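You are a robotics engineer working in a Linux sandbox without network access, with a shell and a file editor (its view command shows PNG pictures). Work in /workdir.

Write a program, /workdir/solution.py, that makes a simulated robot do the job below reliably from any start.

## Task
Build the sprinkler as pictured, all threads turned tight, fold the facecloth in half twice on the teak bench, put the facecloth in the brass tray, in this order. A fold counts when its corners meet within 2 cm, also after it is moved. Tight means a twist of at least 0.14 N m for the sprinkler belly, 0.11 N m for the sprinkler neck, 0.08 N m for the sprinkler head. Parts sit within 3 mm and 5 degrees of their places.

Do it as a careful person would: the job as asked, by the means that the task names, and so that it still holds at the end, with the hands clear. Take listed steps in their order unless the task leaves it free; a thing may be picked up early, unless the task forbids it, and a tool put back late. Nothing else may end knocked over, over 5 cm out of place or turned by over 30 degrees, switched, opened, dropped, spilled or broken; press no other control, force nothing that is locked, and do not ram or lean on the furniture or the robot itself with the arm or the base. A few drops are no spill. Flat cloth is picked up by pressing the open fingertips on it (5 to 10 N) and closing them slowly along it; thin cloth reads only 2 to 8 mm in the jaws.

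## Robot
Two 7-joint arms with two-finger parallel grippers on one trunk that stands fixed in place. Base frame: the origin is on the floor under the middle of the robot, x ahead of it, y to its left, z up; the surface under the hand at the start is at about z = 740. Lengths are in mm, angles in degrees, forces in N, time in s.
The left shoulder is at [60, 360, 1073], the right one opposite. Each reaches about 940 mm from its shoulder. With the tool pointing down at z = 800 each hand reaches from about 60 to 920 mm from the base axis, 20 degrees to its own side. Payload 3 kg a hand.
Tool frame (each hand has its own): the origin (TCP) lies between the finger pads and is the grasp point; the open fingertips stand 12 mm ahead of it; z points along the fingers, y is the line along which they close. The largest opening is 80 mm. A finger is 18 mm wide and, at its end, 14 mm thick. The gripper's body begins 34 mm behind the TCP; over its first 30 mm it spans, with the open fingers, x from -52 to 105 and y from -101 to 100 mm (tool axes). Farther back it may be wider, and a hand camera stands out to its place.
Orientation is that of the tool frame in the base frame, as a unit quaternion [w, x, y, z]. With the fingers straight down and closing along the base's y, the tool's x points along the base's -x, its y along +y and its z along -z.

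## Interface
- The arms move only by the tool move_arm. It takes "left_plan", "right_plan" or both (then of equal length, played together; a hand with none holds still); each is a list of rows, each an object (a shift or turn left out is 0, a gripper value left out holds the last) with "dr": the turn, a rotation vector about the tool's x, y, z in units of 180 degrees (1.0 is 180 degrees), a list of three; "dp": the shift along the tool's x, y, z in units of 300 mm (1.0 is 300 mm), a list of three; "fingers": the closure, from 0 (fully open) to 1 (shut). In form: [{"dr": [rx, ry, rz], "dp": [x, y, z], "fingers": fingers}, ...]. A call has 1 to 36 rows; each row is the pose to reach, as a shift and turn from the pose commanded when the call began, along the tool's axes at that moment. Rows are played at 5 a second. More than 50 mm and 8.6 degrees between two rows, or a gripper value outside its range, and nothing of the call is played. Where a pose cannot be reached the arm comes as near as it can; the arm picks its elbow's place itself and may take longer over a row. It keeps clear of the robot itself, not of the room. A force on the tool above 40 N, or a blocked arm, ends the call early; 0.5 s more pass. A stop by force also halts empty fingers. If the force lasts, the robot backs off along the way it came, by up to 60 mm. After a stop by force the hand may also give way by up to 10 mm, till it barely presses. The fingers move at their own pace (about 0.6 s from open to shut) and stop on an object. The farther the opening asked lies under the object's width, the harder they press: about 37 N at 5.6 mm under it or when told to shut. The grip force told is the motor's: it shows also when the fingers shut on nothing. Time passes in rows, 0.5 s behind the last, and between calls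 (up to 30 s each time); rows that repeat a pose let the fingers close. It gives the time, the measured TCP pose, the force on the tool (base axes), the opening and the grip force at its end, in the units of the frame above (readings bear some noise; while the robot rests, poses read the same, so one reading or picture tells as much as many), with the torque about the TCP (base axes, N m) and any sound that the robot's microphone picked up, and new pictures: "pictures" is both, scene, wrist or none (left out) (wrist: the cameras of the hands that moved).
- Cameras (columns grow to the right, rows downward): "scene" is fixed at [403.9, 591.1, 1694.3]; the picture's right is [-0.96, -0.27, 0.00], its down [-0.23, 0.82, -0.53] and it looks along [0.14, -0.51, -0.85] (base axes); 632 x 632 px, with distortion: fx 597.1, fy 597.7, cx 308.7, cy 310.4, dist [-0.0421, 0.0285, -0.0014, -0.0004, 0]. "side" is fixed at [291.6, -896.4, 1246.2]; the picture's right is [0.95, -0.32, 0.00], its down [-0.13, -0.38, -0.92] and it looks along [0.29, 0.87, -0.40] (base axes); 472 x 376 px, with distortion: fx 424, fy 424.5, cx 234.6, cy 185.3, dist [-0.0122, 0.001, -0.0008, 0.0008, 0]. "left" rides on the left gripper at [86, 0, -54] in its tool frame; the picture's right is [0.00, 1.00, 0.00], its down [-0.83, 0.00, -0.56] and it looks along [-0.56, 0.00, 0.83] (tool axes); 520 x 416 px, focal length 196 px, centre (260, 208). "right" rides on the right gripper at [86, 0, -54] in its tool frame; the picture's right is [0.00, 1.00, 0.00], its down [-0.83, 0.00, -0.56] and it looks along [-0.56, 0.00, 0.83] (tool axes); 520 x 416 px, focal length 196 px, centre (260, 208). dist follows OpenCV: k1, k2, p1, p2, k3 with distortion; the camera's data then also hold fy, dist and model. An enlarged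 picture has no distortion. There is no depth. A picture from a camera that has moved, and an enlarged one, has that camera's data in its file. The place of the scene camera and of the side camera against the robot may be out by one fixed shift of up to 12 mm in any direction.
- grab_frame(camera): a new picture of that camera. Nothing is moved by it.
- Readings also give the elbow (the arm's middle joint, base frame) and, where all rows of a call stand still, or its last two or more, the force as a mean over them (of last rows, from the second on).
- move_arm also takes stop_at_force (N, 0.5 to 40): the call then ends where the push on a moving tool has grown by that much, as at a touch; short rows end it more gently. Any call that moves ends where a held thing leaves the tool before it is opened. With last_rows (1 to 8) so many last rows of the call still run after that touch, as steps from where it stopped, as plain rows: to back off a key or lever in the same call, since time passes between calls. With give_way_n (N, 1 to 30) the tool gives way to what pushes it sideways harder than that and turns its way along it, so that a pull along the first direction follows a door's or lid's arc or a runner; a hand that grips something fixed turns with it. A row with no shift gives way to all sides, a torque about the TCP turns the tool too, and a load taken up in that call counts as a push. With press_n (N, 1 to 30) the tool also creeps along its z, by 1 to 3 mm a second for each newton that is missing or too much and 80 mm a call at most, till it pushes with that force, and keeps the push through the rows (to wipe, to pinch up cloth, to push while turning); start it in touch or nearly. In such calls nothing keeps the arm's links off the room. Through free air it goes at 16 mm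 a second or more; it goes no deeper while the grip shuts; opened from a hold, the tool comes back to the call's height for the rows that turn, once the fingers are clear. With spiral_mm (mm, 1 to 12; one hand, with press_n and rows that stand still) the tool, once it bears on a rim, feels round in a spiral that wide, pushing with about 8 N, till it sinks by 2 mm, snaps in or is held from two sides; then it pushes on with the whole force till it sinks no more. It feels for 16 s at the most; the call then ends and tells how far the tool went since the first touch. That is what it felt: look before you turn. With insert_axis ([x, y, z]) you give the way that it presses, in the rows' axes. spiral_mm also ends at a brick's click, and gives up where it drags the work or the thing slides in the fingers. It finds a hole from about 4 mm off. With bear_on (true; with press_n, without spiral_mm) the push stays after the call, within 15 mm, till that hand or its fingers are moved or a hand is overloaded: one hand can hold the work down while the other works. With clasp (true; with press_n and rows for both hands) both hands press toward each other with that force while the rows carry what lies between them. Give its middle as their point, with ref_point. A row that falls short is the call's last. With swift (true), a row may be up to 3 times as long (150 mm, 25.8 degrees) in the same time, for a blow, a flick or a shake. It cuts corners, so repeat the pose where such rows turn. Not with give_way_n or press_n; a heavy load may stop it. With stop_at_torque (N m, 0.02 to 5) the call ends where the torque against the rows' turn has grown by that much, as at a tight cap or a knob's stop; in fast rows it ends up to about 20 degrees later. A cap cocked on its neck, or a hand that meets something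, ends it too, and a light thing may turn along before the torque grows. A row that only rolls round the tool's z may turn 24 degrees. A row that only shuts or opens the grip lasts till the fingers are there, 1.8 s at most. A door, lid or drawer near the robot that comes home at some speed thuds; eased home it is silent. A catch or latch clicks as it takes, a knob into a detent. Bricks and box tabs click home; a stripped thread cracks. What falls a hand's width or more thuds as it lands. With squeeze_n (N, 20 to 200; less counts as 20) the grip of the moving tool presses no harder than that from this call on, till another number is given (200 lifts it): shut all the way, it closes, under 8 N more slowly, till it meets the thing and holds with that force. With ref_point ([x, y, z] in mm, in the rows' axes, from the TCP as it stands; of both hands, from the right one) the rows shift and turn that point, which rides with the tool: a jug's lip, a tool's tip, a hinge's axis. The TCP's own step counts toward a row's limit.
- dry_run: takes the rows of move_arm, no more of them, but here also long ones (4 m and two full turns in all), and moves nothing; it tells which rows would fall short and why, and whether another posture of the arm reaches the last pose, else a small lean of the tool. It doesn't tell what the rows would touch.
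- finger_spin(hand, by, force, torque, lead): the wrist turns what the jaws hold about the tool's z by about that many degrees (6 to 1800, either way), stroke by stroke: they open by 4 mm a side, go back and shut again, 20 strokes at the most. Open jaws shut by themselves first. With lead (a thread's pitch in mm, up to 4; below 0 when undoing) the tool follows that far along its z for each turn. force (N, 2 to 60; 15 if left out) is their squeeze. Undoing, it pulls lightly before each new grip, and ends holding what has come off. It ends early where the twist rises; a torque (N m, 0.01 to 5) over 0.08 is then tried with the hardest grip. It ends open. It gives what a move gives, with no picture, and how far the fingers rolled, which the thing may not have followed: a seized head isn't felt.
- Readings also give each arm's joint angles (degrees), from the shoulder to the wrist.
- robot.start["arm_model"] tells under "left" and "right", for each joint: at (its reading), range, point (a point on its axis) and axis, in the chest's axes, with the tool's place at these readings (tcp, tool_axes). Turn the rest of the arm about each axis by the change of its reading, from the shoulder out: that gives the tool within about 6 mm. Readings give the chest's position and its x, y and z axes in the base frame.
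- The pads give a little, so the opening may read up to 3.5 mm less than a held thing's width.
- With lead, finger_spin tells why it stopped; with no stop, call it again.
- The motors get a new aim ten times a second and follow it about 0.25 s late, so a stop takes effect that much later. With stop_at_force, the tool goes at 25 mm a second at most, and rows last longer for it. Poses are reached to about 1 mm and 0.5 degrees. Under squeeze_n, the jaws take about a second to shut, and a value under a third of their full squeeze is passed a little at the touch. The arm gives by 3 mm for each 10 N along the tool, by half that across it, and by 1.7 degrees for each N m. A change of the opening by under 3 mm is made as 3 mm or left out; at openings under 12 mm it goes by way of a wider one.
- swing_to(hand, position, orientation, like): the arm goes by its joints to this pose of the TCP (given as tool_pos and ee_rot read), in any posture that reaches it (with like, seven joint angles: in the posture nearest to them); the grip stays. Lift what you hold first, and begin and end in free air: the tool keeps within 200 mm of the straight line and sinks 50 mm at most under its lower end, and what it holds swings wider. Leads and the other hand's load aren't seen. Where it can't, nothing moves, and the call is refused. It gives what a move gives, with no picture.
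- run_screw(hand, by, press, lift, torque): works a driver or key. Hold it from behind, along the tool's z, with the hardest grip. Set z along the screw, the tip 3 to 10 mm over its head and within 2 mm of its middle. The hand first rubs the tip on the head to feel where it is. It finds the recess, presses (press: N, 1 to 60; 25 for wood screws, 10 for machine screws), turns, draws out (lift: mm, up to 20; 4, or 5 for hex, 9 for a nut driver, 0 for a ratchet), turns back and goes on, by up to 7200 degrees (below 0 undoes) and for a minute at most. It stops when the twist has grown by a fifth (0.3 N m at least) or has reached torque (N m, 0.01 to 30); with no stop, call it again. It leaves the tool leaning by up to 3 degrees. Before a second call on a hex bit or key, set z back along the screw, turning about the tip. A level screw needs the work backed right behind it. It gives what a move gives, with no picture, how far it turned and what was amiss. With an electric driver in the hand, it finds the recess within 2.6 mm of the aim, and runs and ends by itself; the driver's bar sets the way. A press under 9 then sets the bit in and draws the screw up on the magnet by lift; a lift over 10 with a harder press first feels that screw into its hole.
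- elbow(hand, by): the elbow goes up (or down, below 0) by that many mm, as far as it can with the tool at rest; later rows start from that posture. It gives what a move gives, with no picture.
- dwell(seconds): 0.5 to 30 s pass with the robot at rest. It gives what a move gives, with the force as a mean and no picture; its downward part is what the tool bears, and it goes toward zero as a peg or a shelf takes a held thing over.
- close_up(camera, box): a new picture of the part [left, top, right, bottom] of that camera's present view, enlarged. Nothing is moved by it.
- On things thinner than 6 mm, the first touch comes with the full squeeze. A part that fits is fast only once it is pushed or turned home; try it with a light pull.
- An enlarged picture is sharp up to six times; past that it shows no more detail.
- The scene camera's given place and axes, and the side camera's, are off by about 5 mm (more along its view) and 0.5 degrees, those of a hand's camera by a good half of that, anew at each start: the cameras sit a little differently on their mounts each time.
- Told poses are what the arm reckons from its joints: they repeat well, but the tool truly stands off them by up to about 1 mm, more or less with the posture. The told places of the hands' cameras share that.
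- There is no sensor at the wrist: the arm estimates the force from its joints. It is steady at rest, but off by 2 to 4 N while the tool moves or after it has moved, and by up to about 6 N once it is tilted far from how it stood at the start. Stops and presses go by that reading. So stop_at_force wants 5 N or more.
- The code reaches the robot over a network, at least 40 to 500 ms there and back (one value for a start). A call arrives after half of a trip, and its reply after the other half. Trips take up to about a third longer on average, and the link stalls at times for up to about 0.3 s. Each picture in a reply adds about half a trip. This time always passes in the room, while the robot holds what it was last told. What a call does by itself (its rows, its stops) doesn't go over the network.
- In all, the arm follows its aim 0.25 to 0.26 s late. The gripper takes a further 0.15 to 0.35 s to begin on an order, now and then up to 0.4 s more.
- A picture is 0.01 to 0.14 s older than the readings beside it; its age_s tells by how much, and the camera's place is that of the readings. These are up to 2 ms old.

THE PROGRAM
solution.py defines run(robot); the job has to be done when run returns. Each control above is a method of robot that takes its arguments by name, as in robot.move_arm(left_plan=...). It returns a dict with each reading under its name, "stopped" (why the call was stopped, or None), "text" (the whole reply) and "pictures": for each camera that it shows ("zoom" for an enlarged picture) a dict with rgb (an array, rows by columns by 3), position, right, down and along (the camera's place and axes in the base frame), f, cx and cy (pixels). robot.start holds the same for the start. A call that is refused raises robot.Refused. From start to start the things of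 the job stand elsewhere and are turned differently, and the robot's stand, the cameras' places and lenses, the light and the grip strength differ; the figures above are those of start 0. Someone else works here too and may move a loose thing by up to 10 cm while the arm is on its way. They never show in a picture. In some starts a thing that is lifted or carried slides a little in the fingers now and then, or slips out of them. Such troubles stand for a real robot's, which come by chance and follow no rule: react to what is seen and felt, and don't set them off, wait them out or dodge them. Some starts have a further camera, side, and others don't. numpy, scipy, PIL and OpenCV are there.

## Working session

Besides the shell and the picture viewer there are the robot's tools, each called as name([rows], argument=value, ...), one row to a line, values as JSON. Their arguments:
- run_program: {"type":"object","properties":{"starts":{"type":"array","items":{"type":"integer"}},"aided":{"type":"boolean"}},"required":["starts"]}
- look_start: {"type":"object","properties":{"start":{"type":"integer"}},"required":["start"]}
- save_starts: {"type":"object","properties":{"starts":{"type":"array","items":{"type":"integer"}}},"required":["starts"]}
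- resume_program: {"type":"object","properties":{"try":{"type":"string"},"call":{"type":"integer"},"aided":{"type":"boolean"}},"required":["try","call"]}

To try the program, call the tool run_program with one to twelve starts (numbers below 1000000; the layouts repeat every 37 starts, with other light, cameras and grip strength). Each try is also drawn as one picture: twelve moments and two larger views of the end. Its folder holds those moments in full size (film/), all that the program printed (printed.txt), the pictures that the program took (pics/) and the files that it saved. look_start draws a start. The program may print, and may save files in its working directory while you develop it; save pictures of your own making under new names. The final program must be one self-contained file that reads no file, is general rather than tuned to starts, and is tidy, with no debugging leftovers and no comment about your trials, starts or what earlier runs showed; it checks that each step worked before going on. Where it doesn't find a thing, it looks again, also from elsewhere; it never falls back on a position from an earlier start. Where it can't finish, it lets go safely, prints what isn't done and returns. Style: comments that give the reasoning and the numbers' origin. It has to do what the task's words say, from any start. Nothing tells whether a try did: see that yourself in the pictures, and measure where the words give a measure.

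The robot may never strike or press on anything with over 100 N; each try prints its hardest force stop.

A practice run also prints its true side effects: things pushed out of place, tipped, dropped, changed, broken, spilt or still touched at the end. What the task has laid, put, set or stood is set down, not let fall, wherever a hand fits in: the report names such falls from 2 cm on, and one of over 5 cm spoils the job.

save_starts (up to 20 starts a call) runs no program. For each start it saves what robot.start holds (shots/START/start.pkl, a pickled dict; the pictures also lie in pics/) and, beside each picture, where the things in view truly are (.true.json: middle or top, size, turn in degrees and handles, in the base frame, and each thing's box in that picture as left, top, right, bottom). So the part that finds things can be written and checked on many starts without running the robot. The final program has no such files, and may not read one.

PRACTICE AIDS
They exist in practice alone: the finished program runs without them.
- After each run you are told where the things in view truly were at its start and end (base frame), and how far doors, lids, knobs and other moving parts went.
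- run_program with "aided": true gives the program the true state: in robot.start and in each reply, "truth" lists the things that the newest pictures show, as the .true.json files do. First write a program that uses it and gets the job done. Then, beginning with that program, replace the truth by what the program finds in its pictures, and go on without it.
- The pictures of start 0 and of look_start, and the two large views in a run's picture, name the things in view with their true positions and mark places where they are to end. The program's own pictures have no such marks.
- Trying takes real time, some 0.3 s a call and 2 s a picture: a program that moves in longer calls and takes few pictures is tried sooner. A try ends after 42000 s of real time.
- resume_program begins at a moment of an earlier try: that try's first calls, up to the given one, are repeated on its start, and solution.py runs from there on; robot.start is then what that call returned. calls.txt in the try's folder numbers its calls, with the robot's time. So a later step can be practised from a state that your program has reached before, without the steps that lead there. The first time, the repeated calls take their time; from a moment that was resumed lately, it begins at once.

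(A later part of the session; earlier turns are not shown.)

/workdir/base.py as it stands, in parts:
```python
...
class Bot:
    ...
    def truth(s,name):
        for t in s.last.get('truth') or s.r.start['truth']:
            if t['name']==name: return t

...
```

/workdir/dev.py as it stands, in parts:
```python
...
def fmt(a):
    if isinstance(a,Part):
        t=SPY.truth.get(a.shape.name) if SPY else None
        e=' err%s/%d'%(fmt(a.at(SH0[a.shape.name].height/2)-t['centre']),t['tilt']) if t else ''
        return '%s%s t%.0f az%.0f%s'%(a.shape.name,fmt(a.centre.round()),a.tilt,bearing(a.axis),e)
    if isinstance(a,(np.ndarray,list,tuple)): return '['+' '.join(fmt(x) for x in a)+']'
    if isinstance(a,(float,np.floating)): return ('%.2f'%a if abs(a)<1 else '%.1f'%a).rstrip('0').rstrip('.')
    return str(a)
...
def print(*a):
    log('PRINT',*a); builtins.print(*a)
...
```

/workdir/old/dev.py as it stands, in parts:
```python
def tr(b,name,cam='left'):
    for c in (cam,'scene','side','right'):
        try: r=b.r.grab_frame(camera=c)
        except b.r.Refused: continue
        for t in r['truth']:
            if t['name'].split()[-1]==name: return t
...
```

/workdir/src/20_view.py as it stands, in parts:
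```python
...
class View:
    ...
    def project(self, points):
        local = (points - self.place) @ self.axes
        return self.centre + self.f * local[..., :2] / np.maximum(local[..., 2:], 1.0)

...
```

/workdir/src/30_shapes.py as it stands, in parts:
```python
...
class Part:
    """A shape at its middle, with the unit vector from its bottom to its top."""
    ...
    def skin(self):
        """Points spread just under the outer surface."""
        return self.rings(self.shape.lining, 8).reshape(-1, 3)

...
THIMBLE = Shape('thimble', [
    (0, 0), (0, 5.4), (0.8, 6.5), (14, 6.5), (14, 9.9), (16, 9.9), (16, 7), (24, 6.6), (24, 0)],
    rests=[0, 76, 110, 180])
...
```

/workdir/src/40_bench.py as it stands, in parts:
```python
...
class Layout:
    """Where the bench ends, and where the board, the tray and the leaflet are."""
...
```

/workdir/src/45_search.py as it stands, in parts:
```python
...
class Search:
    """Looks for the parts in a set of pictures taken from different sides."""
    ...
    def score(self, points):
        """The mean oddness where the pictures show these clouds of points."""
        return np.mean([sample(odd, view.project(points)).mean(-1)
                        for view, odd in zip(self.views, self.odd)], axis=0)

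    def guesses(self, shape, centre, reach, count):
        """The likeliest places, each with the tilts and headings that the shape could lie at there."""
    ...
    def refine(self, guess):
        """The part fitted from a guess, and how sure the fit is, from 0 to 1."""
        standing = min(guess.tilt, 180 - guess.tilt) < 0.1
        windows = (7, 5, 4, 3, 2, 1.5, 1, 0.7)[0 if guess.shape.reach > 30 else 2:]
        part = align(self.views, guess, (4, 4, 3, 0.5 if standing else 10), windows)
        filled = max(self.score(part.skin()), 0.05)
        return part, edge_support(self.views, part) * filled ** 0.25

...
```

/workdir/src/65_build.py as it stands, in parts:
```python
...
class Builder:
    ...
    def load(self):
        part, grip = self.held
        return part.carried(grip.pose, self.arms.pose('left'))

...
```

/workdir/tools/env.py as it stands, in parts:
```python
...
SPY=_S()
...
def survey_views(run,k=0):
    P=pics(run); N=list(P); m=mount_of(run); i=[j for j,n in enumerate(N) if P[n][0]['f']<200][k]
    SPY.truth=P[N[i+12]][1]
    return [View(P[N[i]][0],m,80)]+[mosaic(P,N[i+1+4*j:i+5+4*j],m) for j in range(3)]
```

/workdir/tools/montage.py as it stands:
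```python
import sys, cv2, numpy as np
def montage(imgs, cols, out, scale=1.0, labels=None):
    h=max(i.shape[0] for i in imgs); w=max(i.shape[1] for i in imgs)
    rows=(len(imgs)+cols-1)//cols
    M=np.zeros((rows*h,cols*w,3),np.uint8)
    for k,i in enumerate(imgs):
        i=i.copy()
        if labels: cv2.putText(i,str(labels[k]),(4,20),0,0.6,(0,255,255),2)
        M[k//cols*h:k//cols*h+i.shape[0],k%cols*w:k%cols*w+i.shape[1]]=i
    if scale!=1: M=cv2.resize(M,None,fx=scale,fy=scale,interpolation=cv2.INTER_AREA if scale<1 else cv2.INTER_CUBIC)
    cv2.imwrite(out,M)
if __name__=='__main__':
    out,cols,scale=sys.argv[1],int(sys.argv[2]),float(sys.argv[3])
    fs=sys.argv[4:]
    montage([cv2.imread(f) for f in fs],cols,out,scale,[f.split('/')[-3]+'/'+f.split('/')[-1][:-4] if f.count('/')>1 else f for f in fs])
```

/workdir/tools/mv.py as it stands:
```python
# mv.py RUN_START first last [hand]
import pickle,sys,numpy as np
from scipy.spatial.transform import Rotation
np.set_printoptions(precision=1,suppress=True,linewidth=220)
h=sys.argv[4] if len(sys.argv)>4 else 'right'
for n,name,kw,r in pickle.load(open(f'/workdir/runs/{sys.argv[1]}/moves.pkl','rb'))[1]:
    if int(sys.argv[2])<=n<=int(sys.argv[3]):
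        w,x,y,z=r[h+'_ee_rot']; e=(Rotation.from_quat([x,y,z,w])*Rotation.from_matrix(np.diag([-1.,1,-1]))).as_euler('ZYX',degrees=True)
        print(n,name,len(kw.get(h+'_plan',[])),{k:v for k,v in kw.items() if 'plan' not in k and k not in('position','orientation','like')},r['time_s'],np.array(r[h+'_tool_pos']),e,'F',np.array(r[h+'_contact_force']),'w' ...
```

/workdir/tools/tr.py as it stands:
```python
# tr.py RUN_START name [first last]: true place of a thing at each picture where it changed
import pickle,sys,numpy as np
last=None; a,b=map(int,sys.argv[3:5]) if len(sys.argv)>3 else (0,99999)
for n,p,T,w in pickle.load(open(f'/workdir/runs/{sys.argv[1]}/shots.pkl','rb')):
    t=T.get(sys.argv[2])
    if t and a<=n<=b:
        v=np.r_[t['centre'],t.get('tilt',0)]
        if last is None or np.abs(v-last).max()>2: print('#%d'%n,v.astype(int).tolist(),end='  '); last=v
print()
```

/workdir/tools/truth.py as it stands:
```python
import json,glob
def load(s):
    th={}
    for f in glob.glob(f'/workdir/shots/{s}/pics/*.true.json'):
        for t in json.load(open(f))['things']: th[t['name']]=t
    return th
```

```bash
cd /workdir && awk '{n=substr($2,2)+0} n>=296 && n<=500' runs/050_start18/log.txt | cut -c1-170; grep -H "took thimble 0" runs/02[3-6]*/log.txt | cut -c1-100
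```

```text
 530 #296   check neck [-0.74 -0.07 -0.12] 0.46
 537 #299   took neck 20.6 21.4 [-0.02 0.2 0.38 0.09 0.12 0.19]
 548 #303   set down [0.39 -0.65 0.77 0.23 0.02 0.08] 20.6
 557 #309    ! [left hand out of reach, approached as far as the arm can: row 1]
 565 #314   study neck[619 615 794] t0 az-143 err[0.29 1 -0.28]/0 0.47
 567 #317   check neck [0.04 0.01 0.04] 0.44
 574 #320   took neck 12.4 12 [0.14 -0.19 -0.22 0.17 0.29 0.22]
 587 #325   stack foot[487 193 806] t0 az126 err[0.66 1.1 -0.11]/0 [0.29 0.37 -0.11] [0.44 0.48]
 587 #326   in hand [0.47 0.21 1] 0.31 0.49
 592 #329   inserted neck [0 0] [-0.08 -0.46 1.1 0.16 -0.11 -0.23] [0.5 -1.9 1.5]
 597 #331     stroke [-0.4 -0.2 4.9 -240.4 0.1 0.34] 12.4 0
 608 #337     stroke [1.1 -0.6 3.5 -240.3 0.33 0.37] 12.2 -0.25
 618 #343     stroke [-0.4 0 1.2 -240.4 0.19 0.58] 12.4 -0.15
 630 #349     stroke [0.2 -0.2 0.4 -240.4 0.56 0.4] 12.4 -0.21
 641 #355     stroke [0.4 -0.6 -1.2 -240.4 0.2 0.47] 12.2 -0.18
 652 #365     twist {} -0.18 [-0.14 -0.2 -0.17 -0.24 -0.21 -0.15] 920.3 22.2
 656 #371     twist {} -0.12 [-0.13 -0.05 -0.14 -0.19 -0.12 -0.12] 920.2 22.2
 668 #382     twist {'press_n': 15} -0.05 [-0.07 -0.09 -0.04 -0.01 -0.06 -0.01] 917.5 12.4
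 672 #388     twist {'press_n': 15} -0.03 [0.01 0.06 -0.04 -0.08 -0.11 -0.03] 917.5 12.4
 677 #394     twist {'press_n': 15} -0.02 [0 -0.07 -0.05 0.06 0 -0.03] 917.7 12.2
 685 #399 PRINT Sprinkler: the neck is not properly in the hand.
 703 #426   layout 284 785
 703 #426   found foot[481 189 849] t0 az-144 err[1.6 2.4 -0.59]/0 0.54
 703 #426   found collar[336 377 750] t26 az120 err[0.64 2.2 -0.45]/23 0.54
 703 #426   found head[479 510 754] t0 az109 err[0.29 2 1.1]/0 0.45
 734 #432   stack foot[481 189 806] t0 az-119 err[0.52 1.5 0.12]/0 [-0.51 -0.41 0.12] [0.44 0.43 0.41]
 734 #432   inspect neck[481 188 896] t0 az-129 err[0.5 1.2 -0.32]/0 0.54 [-0.02 -0.31 -0.44]
 741 #434   check neck [-0.25 -0.16 -0.01] 0.51
 748 #437   took neck 12.4 12 [-0.07 -0.79 0.62 -0.03 0.34 0.11]
 752 #438     stroke [0.9 0.1 -2 -239.9 -0.13 0.03] 11.9 -0.2
 760 #443 PRINT Sprinkler: the neck is not properly in the hand.
 777 #470   layout 286 783
 777 #470   found foot[493 192 848] t0 az-140 err[1.4 1.4 -1.5]/0 0.54
 777 #470   found collar[336 377 749] t28 az116 err[0.82 2.1 -1]/23 0.54
 777 #470   found head[480 510 753] t0 az88 err[0.64 2.1 0.41]/0 0.47
 808 #476   stack foot[492 192 806] t0 az-155 err[0.1 0.95 0.16]/0 [-0.83 -0.09 0.16] [0.45 0.43 0.42]
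 808 #476   inspect neck[492 192 896] t0 az-142 err[0.11 0.69 -0.25]/0 0.55 [0.01 -0.26 -0.41]
 815 #478   check neck [-0.16 -0.07 0] 0.49
 823 #481   took neck 12.4 12 [0.03 -0.45 0.25 0.02 0.07 -0.09]
 826 #482     stroke [0.4 -1.1 -2.4 -239.7 -0.2 0.19] 12.2 -0.1
 834 #487 PRINT Sprinkler: the neck is not properly in the hand.
runs/026_start8/log.txt: 267 #172   took thimble 0 19.8 [0.34 0.14 0.63 -0.24 -0.14 -0.03]
```

```bash
cd /workdir && grep -n "collar\|PRINT\|move\|set down" runs/050_start29/log.txt | awk '{n=substr($3,2)+0; m=substr($2,2)+0} 1' | cut -d: -f2- | grep -v "found\|check\|out of reach" | tail -n +12 | cut -c1-150 | head -70; python3 tools/tr.py 050_start29 collar
```

```text
 641 #346   study collar[552 420 754] t136 az-90 err[-1.6 0.52 -0.33]/136 0.52
 641 #346   move None
 661 #355   move [[[411.2 252.8 767.2 -3.5 0 0] 26.5 40.5] [527 629 757 -60.1 0 0]]
 687 #365   set down [0.2 -0.8 -0.01 -0.04 0.21 0.14] 24.1
 706 #376   study collar[553 420 754] t136 az-90 err[-1.4 0.63 -0.12]/136 0.51
 706 #376   move None
 724 #384   move [[[526.8 628.8 757.1 126.1 0 0] 26.5 40.5] [527 629 757 -60.1 0 0]]
 756 #394   set down [0.4 0.2 0.59 -0.2 -0.06 -0.1] 24.1
 782 #407   study collar[552 420 754] t136 az-91 err[-1.6 0.52 -0.37]/136 0.51
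 782 #407   move None
 798 #414   move [[[525.3 630.1 756.9 -28.6 0 0] 26.6 40.6] [527 629 757 -60.1 0 0]]
 825 #424   set down [0 -0.1 -0.22 -0.2 -0.16 -0.04] 24.1
 842 #434   study collar[552 420 754] t136 az-90 err[-1.5 0.6 -0.35]/136 0.51
 842 #434   move None
 858 #441   move [[[526.5 628.9 757.1 26.2 0 0] 26.5 40.5] [527 629 757 -60.1 0 0]]
 886 #451   set down [-0.4 0.1 0.27 0.31 -0.21 -0.14] 24.1
 911 #464   study collar[552 420 754] t137 az-91 err[-1.6 0.54 -0.29]/136 0.52
 911 #464   move None
 926 #471   move [[[526.2 628.5 757.2 -2.1 0 0] 26.6 40.6] [527 629 757.1 -60.1 0 0]]
 952 #481   set down [0.3 0.5 0.13 -0.46 -0.17 -0.3] 24.1
 969 #491   study collar[553 420 754] t136 az-91 err[-1.4 0.67 -0.36]/136 0.51
 969 #491   move None
 986 #499   move [[[526.9 628.9 757.2 18.5 0 0] 26.4 40.4] [527 629 757 -60.1 0 0]]
1014 #509   set down [0 0.4 0.79 -0.2 -0.14 0.21] 24.1
1032 #520   study collar[552 420 754] t136 az-91 err[-1.5 0.53 -0.36]/136 0.5
1032 #520   move None
1050 #528   move [[[527.1 628.6 757.3 -12.8 0 0] 26.6 40.6] [527 629 757 -60.1 0 0]]
1075 #538   set down [-0.4 0.5 0.28 -0.2 0.26 -0.02] 24.1
1080 #542 PRINT Sprinkler: the collar would not stand up.
1139 #577   study collar[553 420 754] t136 az-91 err[-1.5 0.57 -0.22]/136 0.51
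1139 #577   move None
1157 #584   move [[[526.9 628.6 757 7.3 0 0] 26.5 40.5] [527 627.5 757 -60.2 0 0]]
1183 #594   set down [-0.6 -0.1 1.4 0.1 0.06 0.1] 24.1
1200 #604   study collar[552 420 754] t137 az-90 err[-1.5 0.54 -0.34]/136 0.51
1200 #604   move None
1218 #612   move [[[527.5 627.3 757.1 8 0 0] 26.5 40.5] [527 627.5 757 -60.2 0 0]]
1244 #622   set down [0.2 0.5 -0.42 -0.32 0 0] 24.1
1264 #634   study collar[552 420 754] t136 az-90 err[-1.6 0.61 -0.29]/136 0.52
1264 #634   move None
1280 #641   move [[[526.7 628.7 757.3 36.9 0 0] 26.6 40.6] [527 627.5 757 -60.2 0 0]]
1308 #651   set down [-0.1 0 1.3 -0.22 0.31 0.08] 24.1
1334 #664   study collar[552 420 754] t136 az-90 err[-1.6 0.52 -0.39]/136 0.51
1334 #664   move None
1350 #671   move [[[526 628.2 757.2 -37.7 0 0] 26.5 40.5] [527 627.5 757 -60.2 0 0]]
1377 #681   set down [0.1 -0.2 -0 -0.22 0.35 -0.07] 24.1
1394 #691   study collar[552 419 754] t136 az-90 err[-1.7 0.43 -0.17]/136 0.51
1394 #691   move None
1412 #699   move [[[526.9 626.8 757.2 -3.7 0 0] 26.6 40.6] [527 627.5 757 -60.2 0 0]]
1438 #709   set down [0.2 -0.2 0.18 -0.22 0.12 -0.47] 24.1
1462 #722   study collar[552 420 754] t136 az-90 err[-1.6 0.63 -0.2]/136 0.51
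1462 #722   move None
1479 #729   move [[[526.2 627.6 757 126.6 0 0] 26.6 40.6] [527 627.5 757 -60.2 0 0]]
1506 #739   set down [0.4 0.3 0.38 -0.06 0.06 0.1] 24.1
1524 #750   study collar[553 420 754] t137 az-91 err[-1.5 0.51 -0.42]/136 0.51
1524 #750   move None
1541 #758   move [[[525.9 627.6 757.4 37.2 0 0] 26.5 40.5] [527 627.5 757 -60.2 0 0]]
1569 #768   set down [-0.1 0.6 0.88 -0.06 -0.2 0.12] 24.1
1575 #772 PRINT Sprinkler: the collar would not stand up.
1636 #808   study collar[553 420 753] t136 az-90 err[-1.4 0.65 -0.68]/136 0.51
1636 #808   move None
1652 #815   move [[[525.9 629 757.1 -2.9 0 0] 26.4 40.4] [527 627.5 757 -60.2 0 0]]
1679 #825   set down [0.2 -0.3 -0.41 0.04 -0.1 0.06] 24.1
1696 #835   study collar[552 419 754] t136 az-90 err[-1.6 0.49 -0.29]/136 0.51
1696 #835   move None
1714 #843   move [[[527.2 626.3 757.3 88.2 0 0] 26.5 40.5] [527 627.5 757 -60.2 0 0]]
1744 #853   set down [-0.9 -0.6 0.67 -0.22 -0.2 0.12] 24.1
1769 #866   study collar[552 419 754] t136 az-90 err[-1.5 0.41 -0.26]/136 0.51
1769 #866   move None
1786 #873   move [[[525.6 628.1 757 -39.4 0 0] 26.6 40.6] [527 627.5 757 -60.2 0 0]]
1813 #883   set down [-0.1 0 -0.04 -0.22 0.31 0.08] 24.1
#4 [384, 389, 752, 33]  #298 [528, 488, 745, 0]  #319 [554, 419, 754, 136]  #970 [458, 347, 764, 90]  #1015 [470, 210, 1087, 90]  #1017 [561, 95, 1037, 90]  #1022 [477, 236, 1036, 90]  #1027 [562, 377, 1038, 90]  #1032 [518, 515, 1039, 91]  #1039 [418, 289, 1087, 90]  #1041 [510, 176, 1038, 90]  #1046 [427, 314, 1036, 90]  #1051 [510, 455, 1038, 90]  #1056 [465, 595, 1036, 90]  #1063 [404, 197, 1088, 90]  #1065 [495, 83, 1037, 90]  #1070 [411, 222, 1038, 90]  #1075 [495, 363, 1038, 91]  #1080 [450, 501, 1037, 90]  
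```

```bash
cd /workdir && python3 tools/mv.py 050_start18 393 400 left | cut -c1-175; python3 tools/mv.py 050_start18 435 446 left | cut -c1-175; python3 tools/mv.py 050_start18 481 489 left | cut -c1-175
```

```text
393 move_arm 1 {'press_n': 15} 676.4 [488.  189.4 917.6] [-45.6  -0.6  -0.2] F [-3.5 -3.7 16.5] w 12.2 [  8   0  13 145   1  35 -25] 
394 move_arm 1 {'press_n': 15} 677.2 [488.  189.  917.7] [-52.6  -0.8  -0. ] F [-3.2 -5.2 16.7] w 12.2 [  8   0  14 145   1  35 -32] 
395 move_arm 1 {} 678.0 [487.4 190.  918. ] [-52.7  -0.8  -0. ] F [-0.6 -4.9  5.8] w 12.2 [  8   0  13 145   1  35 -32] 
396 move_arm 3 {} 680.7 [487.5 189.6 917.7] [-52.7  -0.7  -0.2] F [ 0.5 -1.   0.8] w 22.2 [  8   0  13 145   1  35 -32] 
397 move_arm 6 {} 682.5 [486.6 191.2 916.8] [73.8  0.  -0.3] F [-3.6  0.1  7.8] w 22.8 [  8   0  13 145   0  35  95] 
398 move_arm 1 {} 683.3 [486.3 192.8 916.9] [73.4  0.1 -0.2] F [-2.4  0.3  0.9] w 22.4 [  8   0  13 145   0  35  94] 
399 move_arm 3 {} 684.9 [486.2 192.8 917.1] [73.4  0.2 -0.1] F [-2.5  0.4  0.6] w 19.7 [  8   0  13 145   0  35  94] 
400 move_arm 1 {} 685.6 [486.2 192.8 917.1] [73.4  0.2 -0.1] F [-2.4  0.6  0.5] w 19.7 [  8   0  13 145   0  35  94] 
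435 move_arm 3 {} 742.8 [ 480.9  188.5 1004.1] [72.8 -0.3  0.2] F [-1.1 -1.8 -0.6] w 26.4 [ 16 -11   6 141   1  50  94] 
436 move_arm 18 {'stop_at_force': 6} 747.0 [480.2 187.4 920.3] [72.8  0.4  0. ] F [-1.4 -1.3  0.6] w 26.4 [ 16  -1   6 146   1  36  94] 
437 move_arm 3 {} 748.5 [480.4 187.4 920.3] [72.8  0.3  0.1] F [-1.  -1.7  0.5] w 12.4 [ 16  -1   6 146   1  36  94] 
438 move_arm 11 {'press_n': 7} 752.1 [481.3 187.5 918. ] [-167.1    0.2    0.1] F [0.  0.2 6.3] w 11.9 [  17   -1    5  146    0   35 -145] 
439 move_arm 1 {} 752.9 [480.6 187.5 918.1] [-167.1    0.3    0.3] F [ 1.3 -0.8  3.5] w 11.9 [  17   -1    6  146    0   35 -145] 
440 move_arm 3 {} 754.9 [480.5 187.5 918.1] [-167.3    0.3    0.2] F [ 0.1 -2.5 -0.4] w 21.8 [  17   -1    6  146    0   35 -145] 
441 move_arm 11 {} 757.6 [481.8 188.1 921.8] [73.4  0.1 -0.3] F [ 1.3 -0.4 12.9] w 21.7 [ 14  -1   8 146   0  36  95] 
442 move_arm 1 {} 758.4 [480.2 187.2 922.2] [72.8  0.4  0.3] F [ 0.9 -1.2  6.6] w 21.7 [ 14  -2   8 145   1  36  94] 
443 move_arm 3 {} 759.8 [480.3 187.6 922.7] [72.8  0.6 -0. ] F [ 1.6 -0.3  7.4] w 0.0 [ 14  -2   8 146   1  36  94] 
444 move_arm 1 {} 760.6 [479.8 187.2 922.8] [72.8  0.5  0.1] F [ 1.8 -0.5  4.5] w 0.0 [ 14  -2   8 146   1  36  94] 
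445 move_arm 3 {} 762.6 [480.1 187.5 922.7] [72.6  0.5  0.1] F [ 1.1 -2.2  0.3] w 26.2 [ 14  -2   8 146   1  36  94] 
446 move_arm 4 {} 763.9 [479.1 187.  975.9] [72.2  0.5  0.1] F [-1.6  0.2 -0.7] w 26.0 [ 14  -8   8 143   2  45  93] 
481 move_arm 3 {} 822.6 [492.1 191.2 920. ] [73.7  0.1 -0.1] F [-1.1 -1.7  0.2] w 12.4 [ 20   0   1 144   0  36  95] 
482 move_arm 11 {'press_n': 7} 826.1 [492.5 190.1 917.6] [-166.    -0.1    0.1] F [-1.5 -3.1  5. ] w 12.2 [  17    1    5  144    0   36 -145] 
483 move_arm 1 {} 826.9 [492.4 190.2 917.6] [-166.1   -0.     0.2] F [-0.7 -2.9  2.8] w 12.2 [  17    0    5  144    0   36 -145] 
484 move_arm 3 {} 828.7 [492.4 190.  917.6] [-166.1   -0.     0.1] F [-0.7 -1.5 -1.1] w 22.2 [  17    0    5  144    0   36 -145] 
485 move_arm 11 {} 831.6 [493.2 190.5 919.9] [73.9 -0.1 -0.6] F [ 1.9 -2.6  7.6] w 23.3 [ 17   0   4 144   0  35  96] 
486 move_arm 1 {} 832.3 [490.5 191.9 919.9] [73.4  0.   0.7] F [ 1.  -1.9  0. ] w 22.3 [ 17   0   4 144   0  37  95] 
487 move_arm 3 {} 833.9 [491.6 191.8 920.6] [73.4  0.   0.2] F [ 2.2 -1.9 -0.3] w 19.1 [ 17   0   4 144   0  36  95] 
488 move_arm 1 {} 834.7 [491.6 191.8 920.6] [73.4  0.   0.2] F [ 2.2 -1.8 -0.2] w 19.1 [ 17   0   4 144   0  36  95] 
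489 move_arm 3 {} 836.3 [491.5 191.8 920.1] [73.3  0.2  0.7] F [-0.1 -1.  -0.2] w 26.2 [ 17   0   4 144   0  37  94] 
```

```bash
cd /workdir && awk '{n=substr($2,2)+0} (n>=280 && n<=346) || (n>=950 && n<=1015)' runs/050_start29/log.txt | grep -v "found\|layout\|out of reach" | cut -c1-170; python3 tools/p.py 3 500 400 050_start29:298,346,985,995,1017,1080
```

```text
 517 #281   study collar[382 390 752] t31 az-179 err[-0.63 0.99 0.39]/31 0.53
 517 #282   move [[[375.6 389.9 761.9 1.1 4 0] 29 43] [526.8 489.8 756.7 -74.6 35.1 0]]
 528 #285   check collar [-0.31 -0.11 0.11] 0.59
 536 #288   took collar 28.7 29 [0.12 -0.16 0.07 0.03 -0.1 -0.08]
 546 #292   set down [0.43 -0.14 0.62 -0.09 -0.22 0.31] 28.7
 563 #302   study collar[527 489 745] t1 az-118 err[-1.1 1.1 0.19]/0 0.53
 568 #306   check collar [0.09 0.14 0.08] 0.43
 576 #309   took collar 29 29 [0.12 0.09 -0.28 -0.06 -0.18 0.14]
 581 #311    ! [heard: thud stopped in row 10 (left hand): the held thing left the tool; the commanded pose is now the measured one]
 581 #311 PRINT Sprinkler: stopped in row 10 (left hand): the held thing left the tool; the commanded pose is now the measured one.
 641 #346   study collar[552 420 754] t136 az-90 err[-1.6 0.52 -0.33]/136 0.52
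 641 #346   move None
1957 #951   study collar[552 419 754] t136 az-90 err[-1.7 0.47 0.07]/136 0.51
1957 #952   move [[[552.3 419.5 763.1 -0.49 0 0] 27.6 41.6] [457 347.5 772.5 -121.8 0 0]]
1968 #955   check collar [-0.04 -0.02 0.04] 0.53
1976 #958   took collar 9.4 27.6 [0.15 1.4 0.63 0.03 0 0.46]
1976 #958 PRINT Sprinkler: the collar is not properly in the hand.
1985 #961   set down [0.09 0.61 0.52 0.11 -0.21 0.14] 9.4
2036 #992   unwound [10.1 -3.7 -9.9 119.6 -0.8 64.1 1] [591.1 360.1 1092.9 0.46 0.11 0]
2049 #998   study collar[457 348 764] t89 az149 err[-1.1 1.2 0.34]/90 0.54
2049 #999   move [[[456.9 348.2 768.3 -121 0 0] 10.3 24.3] [457 347 768.7 -121.9 0 0]]
2056 #1002   check collar [-0.08 0.06 -0.12] 0.6
2068 #1005   took collar 4.5 10.3 [-0.29 -0.3 -0.34 0.23 -0.1 -0.06]
2068 #1005 PRINT Sprinkler: the collar is not properly in the hand.
2073 #1007   set down [-0.01 0.09 -0.81 0.03 -0 -0.06] 4.2
```

View /workdir/v/a.png

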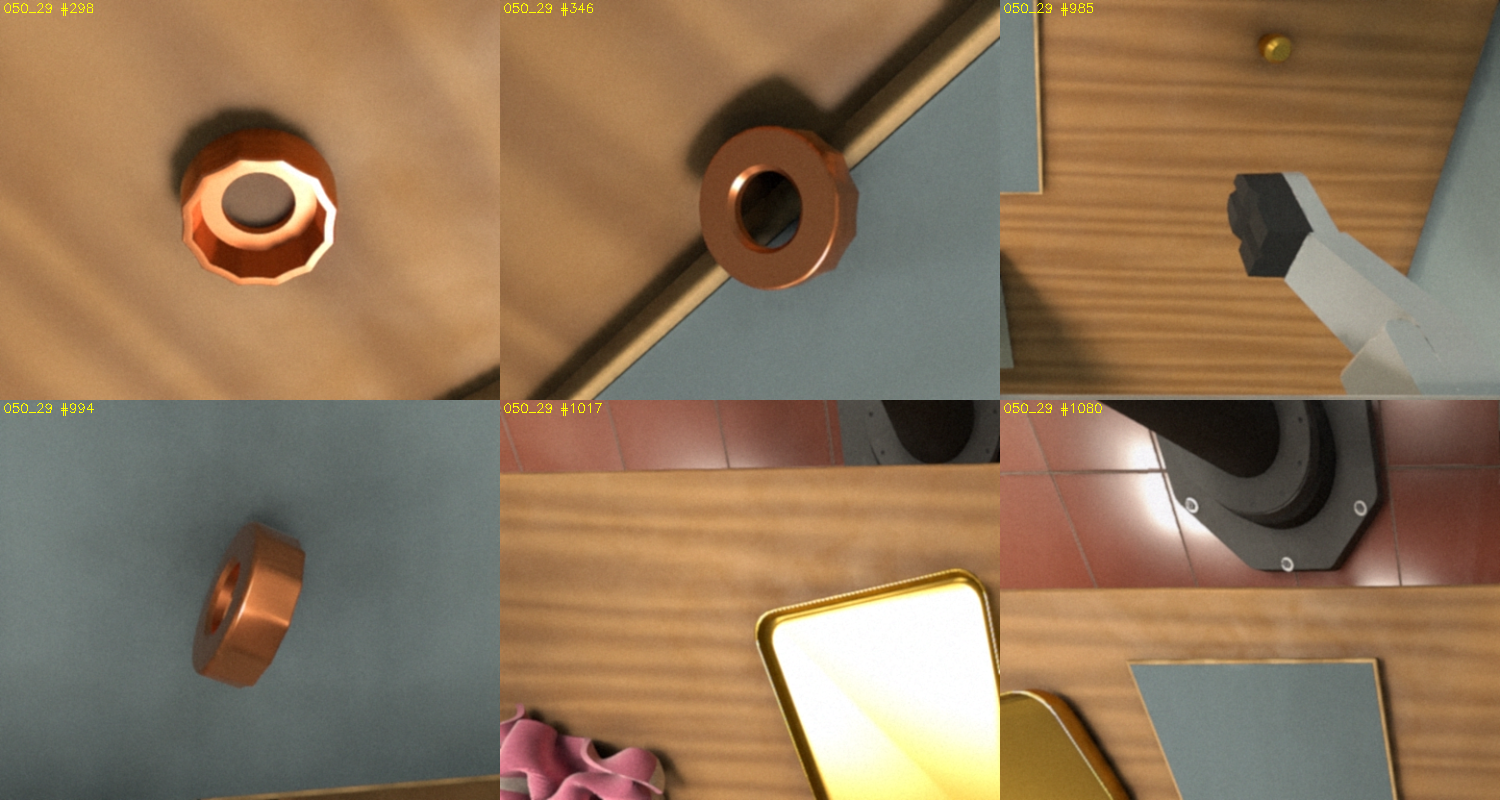

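```bash
cd /workdir && for s in 2 17; do grep -B5 "touched something" runs/050_start$s/log.txt | cut -c1-200; done; grep -B3 "no clear way" runs/050_start5/log.txt | cut -c1-160; grep -B3 "thimble has moved" runs/050_start17/log.txt | cut -c1-160; for s in 23 17; do python3 - <<E
import pickle
for n,name,kw,r in pickle.load(open('/workdir/runs/050_start$s/moves.pkl','rb'))[1]:
    if r['stopped'] and 'left the tool' not in r['stopped'] and 'stop_at_force' not in kw: print($s,n,r['time_s'],r['stopped'][:200])
E
done
```

```text
  44 #28   found head[472 376 763] t0 az8 err[-0.35 -0.35 0.28]/0 0.61
  44 #28   found thimble[389 97 748] t83 az-62 err[-5.1 -297.2 -14.2]/0 0.13
  86 #34   study head[472 375 763] t0 az-14 err[-0.38 -0.67 0.07]/0 0.6
  86 #35   move [[[471.6 375.3 767.1 75.7 0 0] 26.6 40.6] [529 522 757 -70.9 0 0]]
  94 #38   check head [-0.08 -0 -0.1] 0.54
  99 #40 PRINT Sprinkler: the hand touched something on its way to the head.
 118 #58    ! [left hand out of reach, approached as far as the arm can: row 1]
 118 #59   study head[319 286 763] t0 az150 err[1 -0.43 0.11]/0 0.55
 118 #60   move [[[319.4 285.8 767.1 -150.2 -7 0] 26.5 40.5] [570.8 625.9 757 -62.5 -7 0]]
 132 #63   check head [0.12 0.05 0.03] 0.52
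 137 #65    ! [stopped in row 12 (left hand): the arm was blocked (arm near the robot's body); the commanded pose is now the measured one]
 137 #65 PRINT Sprinkler: the hand touched something on its way to the head.
 512 #311   study collar[365 321 755] t0 az44 err[0.18 0.61 0.23]/0 0.6
 521 #316   check collar [-0.41 0.24 0] 0.56
 528 #319   took collar 29.1 29 [-0.39 -0.22 -0.33 -0.05 0.02 -0.11]
 528 #319 PRINT Sprinkler: there was no clear way.
 468 #252    ! [left hand out of reach, approached as far as the arm can: row 1]
 476 #257   study thimble[537 380 762] t0 az-171 err[1.4 -0.33 0.26]/0 0.4
 481 #261   check thimble [0.08 0.22 0.01] 0.3
 481 #261 PRINT Sprinkler: the thimble has moved.
23 72 142.0 stopped in row 2 (left hand): the force on the tool passed its limit at 69 N (the readings are from after the stop); the commanded pose is now the measured one
17 693 1270.8 stopped in row 10 (right hand): the force on the tool passed its limit at 46 N (the readings are from after the stop); the commanded pose is now the measured one
```

```bash
cd /workdir && cat tools/plantest.py; python3 tools/tr.py 050_start23 collar; python3 tools/tr.py 050_start35 collar; grep -h "hardest press\|stops so far" -r runs/050_start23/calls.txt | tail -2
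```

```text
exec(open('/workdir/tools/env.py').read())
import truth
np.set_printoptions(precision=1,suppress=True,linewidth=200)
S0=pickle.load(open('/workdir/shots/0/start.pkl','rb')); CH={h:Chain(S0,h) for h in HANDS}
class FA:
    def __init__(s,p):
        s.p=pose_at(at_height(p.centre,p.centre[2]+150),arm_heading('left',p.centre)+[85,-145][rng.integers(2)]); s.p[:2]+=unit(s.p[:2]-[60,360])*max(0,330-norm(s.p[:2]-[60,360]))
        s.q=CH['left'].track(CH['left'].told,steps_through([pose_at(S0['left_tool_pos']),s.p]))[-1]
    def pose(s,h): return s.p
    def joints(s,h): return s.q
    def reaches(s,*a): return True
def room_of(T):
    L=Layout.__new__(Layout); b=T['sprinkler board']; t=T['brass tray']; l=T['sprinkler leaflet']; B=T['teak bench']['top']
    L.board=Oblong(b['centre'],b['yaw']+90,BOARD_SIZE); L.tray=Oblong(t['centre'],t['yaw']+90,TRAY_SIZE)
    L.leaflet=Oblong(np.array(l['centre'])-83*heading(l['yaw']+90),l['yaw']+90,(30,420)); L.front=B[0]-399; L.wall=B[1]+650
    return Room(L,CH)
NM={'foot':'sprinkler foot','belly':'sprinkler belly','thimble':'sieve thimble','neck':'sprinkler neck','collar':'petal collar','head':'sprinkler head'}
rng=np.random.default_rng(int(sys.argv[1]))
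for st in (map(int,sys.argv[2].split(',')) if len(sys.argv)>2 else range(37)):
    T=truth.load(st)
    if any(v not in T for v in NM.values()) or 'sprinkler leaflet' not in T: print(st,'incomplete'); continue
    R=room_of(T)
    for n,k in NM.items():
        t=T[k]; c=np.array(t['centre']); az=t['yaw'] if n=='neck' else rng.uniform(0,360)
        if n=='collar' and t['tilt']>5:
            loc=R.layout.board.local(c); i=np.argmax(np.abs(loc)-R.layout.board.half); az=bearing(R.layout.board.axes[i]*np.sign(loc[i]))
        R.parts[n]=Part(SH[n],c,np.sin(np.radians(t['tilt']))*heading(az)+np.cos(np.radians(t['tilt']))*UP)
    out=[]; t0=time.time()
    for k,step in enumerate(STEPS):
        for s2 in STEPS[3:]*(k<3):
            p=R.parts[s2.shape.name]
            if norm((p.centre-R.parts['foot'].centre)[:2])<CROWDED:
                plan=(p.tilt>=6 and plan_move(FA(p),R,p,tippings(p,s2))) or plan_move(FA(p),R,p,carryings(p))
                out.append(f'[{s2.shape.name}{p.tilt:.0f} {"ok" if plan else "no"}]')
                if plan:
                    q=p.carried(plan[0].pose,plan[1]); rest=min(s2.shape.rests,key=lambda r:abs(r-q.tilt)); ax=np.sin(np.radians(rest))*heading(bearing(q.axis))+np.cos(np.radians(rest))*UP
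                    R.parts[s2.shape.name]=Part(s2.shape,at_height(q.centre,R.layout.floor(q.centre)+s2.shape.centre_height(ax)),ax)
        n=step.shape.name; s=f'{n}{R.parts[n].tilt:.0f}'
        for it in range(5):
            p=R.parts[n]
            if p.tilt<5 and plan_top_grip(FA(p),R,p,step) is not None: break
            plan=(p.tilt>=6 and plan_move(FA(p),R,p,tippings(p,step))) or plan_move(FA(p),R,p,carryings(p))
            if not plan: s+=' FAIL'+fmt(p.centre); break
            tn,pl=plan
            q=p.carried(tn.pose,pl); s+=f'>({tn.pose[4]:.0f},{pl[4]:.0f},w{tn.width:.0f}+{tn.opening-tn.width:.0f}){q.tilt:.0f}'
            rest=min(step.shape.rests,key=lambda r:abs(r-q.tilt)); ax=np.sin(np.radians(rest))*heading(bearing(q.axis))+np.cos(np.radians(rest))*UP
            R.parts[n]=Part(step.shape,at_height(q.centre,R.layout.floor(q.centre)+step.shape.centre_height(ax)),ax)
        else: s+=' LOOP'
        if s[len(n):]!='0': out.append(s)
        del R.parts[n]; R.parts['foot']=Part(STACKS[k+1],R.parts['foot'].at(STACKS[k+1].height/2))
    print(st,' '.join(out),round(time.time()-t0))
#4 [375, 349, 755, 0]  #54 [499, 571, 745, 0]  #473 [466, 405, 755, 0]  #519 [484, 481, 755, 90]  #566 [493, 502, 755, 90]  #622 [429, 674, 745, 0]  #636 [438, 279, 978, 0]  #649 [438, 279, 910, 0]  
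#5 [401, 474, 751, 27]  #396 [424, 677, 745, 0]  #415 [373, 695, 745, 0]  #453 [520, 320, 977, 0]  #455 [520, 324, 977, 0]  #468 [520, 323, 910, 0]  
```

```bash
cd /workdir && python3 tools/mv.py 050_start23 69 73 left | cut -c1-175; awk '{n=substr($2,2)+0} (n>=60 && n<=76)' runs/050_start23/log.txt | cut -c1-200; echo; python3 tools/mv.py 050_start2 39 41 left | cut -c1-175; python3 tools/mv.py 050_start17 64 66 left | cut -c1-175; python3 tools/mv.py 050_start17 689 695 | cut -c1-175;  python3 tools/mv.py 050_start5 317 322 left | cut -c1-175
```

```text
69 move_arm 12 {'stop_at_force': 6} 139.2 [358.9 675.  782. ] [-13.3 -43.6  -0.3] F [-2.3  0.4  3.4] w 56.0 [ -40   22  -15  144   97   45 -157] stopped in row 12 (left hand):
70 move_arm 1 {} 140.1 [359.4 674.9 782.8] [-13.5 -43.3   0. ] F [-1.9 -0.2  1.7] w 56.0 [ -40   22  -15  144   97   44 -157] 
71 move_arm 1 {} 140.9 [359.  675.2 783. ] [-13.5 -43.3   0. ] F [-2.  -0.3  1.9] w 56.0 [ -40   22  -15  144   97   45 -157] 
72 move_arm 3 {} 142.0 [358.8 675.  783.2] [-13.4 -43.1  -0.1] F [-2.2 -1.7  2.3] w 71.9 [ -40   21  -15  144   97   44 -157] stopped in row 2 (left hand): 
73 move_arm 5 {} 143.6 [322.  684.3 822.7] [-13.3 -43.2  -0. ] F [-1.  -1.9  1. ] w 71.9 [ -42   13  -19  149   87   45 -152] 
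 122 #62   check belly [0.19 0.13 -0.08] 0.55
 130 #65   took belly 56 57.5 [0.48 -0.66 0.36 -0.03 -0.34 -0]
 139 #69   set down [-0.4 -0.43 0.63 0.2 -0.2 -0.26] 56
 142 #72    ! [stopped in row 2 (left hand): the force on the tool passed its limit at 69 N (the readings are from after the stop); the commanded pose is now the measured one]

39 move_arm 3 {} 97.0 [471.5 375.1 841.7] [75.6 -0.2  0.1] F [ 2.8 -1.4  0.8] w 41.1 [-28   6  25 154  -8  21  79] 
40 move_arm 15 {'stop_at_force': 6} 99.3 [471.2 376.2 816. ] [75.6  0.1 -0.3] F [ 0.6 -1.2  3.9] w 41.1 [-29  12  24 153 -16  16  85] stopped in row 7 (left hand): 
41 move_arm 1 {} 100.5 [471.2 376.1 816.9] [75.6  0.1 -0.3] F [0.8 0.3 2.6] w 41.1 [-29  11  24 153 -15  17  84] 
64 move_arm 3 {} 134.1 [324.4 288.7 841.4] [-150.    -7.    -0.2] F [ 1.4 -1.3  2. ] w 40.0 [  70  -26  -75  172  -48   31 -107] 
65 move_arm 16 {'stop_at_force': 6} 137.0 [322.7 287.6 792.4] [-150.3   -7.2    0.3] F [ 1.8 -0.4  0.6] w 40.0 [ 121   -9 -118  173  -22    9 -125] stopped in row 12 (left han
66 move_arm 1 {} 137.8 [322.6 287.5 792.5] [-150.3   -7.2    0.3] F [ 1.3 -0.6  0.3] w 40.0 [ 121   -9 -118  173  -22    9 -125] 
690 move_arm 5 {} 1263.8 [ 394.3 -203.9  820.9] [ 70.1   0.1 -12.1] F [ 1.5 -0.4 -0.2] w 65.9 [-66  42  79 157 -92  46  21] 
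691 move_arm 12 {'stop_at_force': 6} 1266.8 [ 395.  -202.9  762.6] [ 70.6   0.1 -12. ] F [0.8 1.3 1.9] w 66.1 [ -55   48   64  152 -104   47   28] 
692 move_arm 3 {'press_n': 10} 1268.0 [ 395.1 -203.3  760.9] [ 70.9   0.1 -11. ] F [-1.3  0.3  9.6] w 65.9 [ -55   48   64  152 -103   46   26] 
693 move_arm 20 {'press_n': 10} 1270.8 [ 404.7 -206.8  761. ] [ 70.9   0.2 -15.7] F [ 0.8 -1.3  1.8] w 30.7 [ -54   47   63  152 -108   48   31] stopped in row 10 (right hand)
694 move_arm 3 {} 1273.5 [ 404.3 -206.5  761.5] [ 70.8   0.4 -15.4] F [-2.8 -0.3  2.8] w 16.0 [ -54   47   63  152 -108   48   30] 
317 move_arm 3 {} 522.8 [365.1 320.7 839.6] [24.7  0.  -0.1] F [1.  0.2 4.4] w 42.8 [ 28  -8 -24 172 -12  15  40] 
318 move_arm 16 {'stop_at_force': 6} 526.6 [364.8 320.3 763.9] [24.6  0.  -0.1] F [ 0.8 -0.7  5.2] w 42.8 [ 11  15   5 167  34  -2   7] 
319 move_arm 3 {} 528.2 [364.8 320.4 763.9] [24.6  0.  -0.1] F [ 0.8 -0.6  5.1] w 29.1 [ 11  15   5 167  34  -2   7] 
320 move_arm 1 {} 529.4 [365.1 320.1 793.7] [24.6  0.  -0.1] F [1.4 0.  2.8] w 29.1 [ 29   6 -15 170  24   4  15] 
321 move_arm 9 {} 531.8 [463.6 557.9 794.7] [-33.9   0.1  -0. ] F [ 0.8 -1.4  2.3] w 29.1 [-15  18  -9 146  10  16 -67] 
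322 move_arm 5 {'stop_at_force': 6} 533.5 [463.8 558.1 774.3] [-33.9   0.1   0.4] F [1.  0.3 2.7] w 29.1 [-16  22  -8 145  11  13 -68] 
```

```bash
cd /workdir
cat > /tmp/od.py <<'E'
exec(open('/workdir/tools/env.py').read())
ims=[]
for run in ('050_start10','050_start2','050_start6','050_start5'):
    V=survey_views(run); L=Layout(V); S=Search(V[1:],L); t=SPY.truth['thimble']; p=Part(THIMBLE,t['centre'])
    row=[];row2=[]
    for v,o in zip(S.views,S.odd):
        c=v.project(p.centre).astype(int); r=50
        f=lambda im:cv2.resize(cv2.getRectSubPix(im,(2*r,2*r),tuple(map(float,c))),(240,240),interpolation=cv2.INTER_NEAREST)
        row+=[f(v.rgb[...,::-1].copy()),f(np.uint8(np.dstack([o*127+128]*3)))]
    ims.append(np.hstack(row))
    G=list(S.guesses(THIMBLE,L.board.centre+[-20,0,0],np.array([240,240,0]),6))
    print(run,'score',S.score(p.skin()),'refined',fmt(list(S.refine(p))))
cv2.imwrite('/workdir/v/a.png',np.vstack(ims))
E
python3 /tmp/od.py; grep -h "force on the tool passed" runs/04[89]*/log.txt | cut -c1-110
```

```text
050_start10 score 0.5290634 refined [thimble[374 358 764] t0 az54 err[-0.15 -0.01 2.3]/0 0.39]
050_start2 score 0.51470035 refined [thimble[392 392 761] t0 az108 err[-1.7 -2.2 -1]/0 0.45]
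050_start6 score 0.5238572 refined [thimble[414 326 763] t0 az38 err[0.26 0.78 1.5]/0 0.23]
050_start5 score 0.45715442 refined [thimble[390 397 763] t0 az-131 err[0.14 -0.34 1.1]/0 0.17]
 331 #154    ! [stopped in row 8 (right hand): the force on the tool passed its limit at 40 N (the readings ar
 387 #158    ! [stopped in row 6 (right hand): the force on the tool passed its limit at 52 N (the readings ar
 271 #124    ! [stopped in row 1 (right hand): the force on the tool passed its limit at 61 N (the readings ar
 413 #191    ! [stopped in row 9 (right hand): the force on the tool passed its limit at 43 N (the readings ar
 476 #223    ! [stopped in row 7 (right hand): the force on the tool passed its limit at 40 N (the readings ar
 561 #233    ! [stopped in row 11 (right hand): the force on the tool passed its limit at 41 N (the readings a
 460 #174    ! [stopped in row 1 (right hand): the force on the tool passed its limit at 52 N (the readings ar
```

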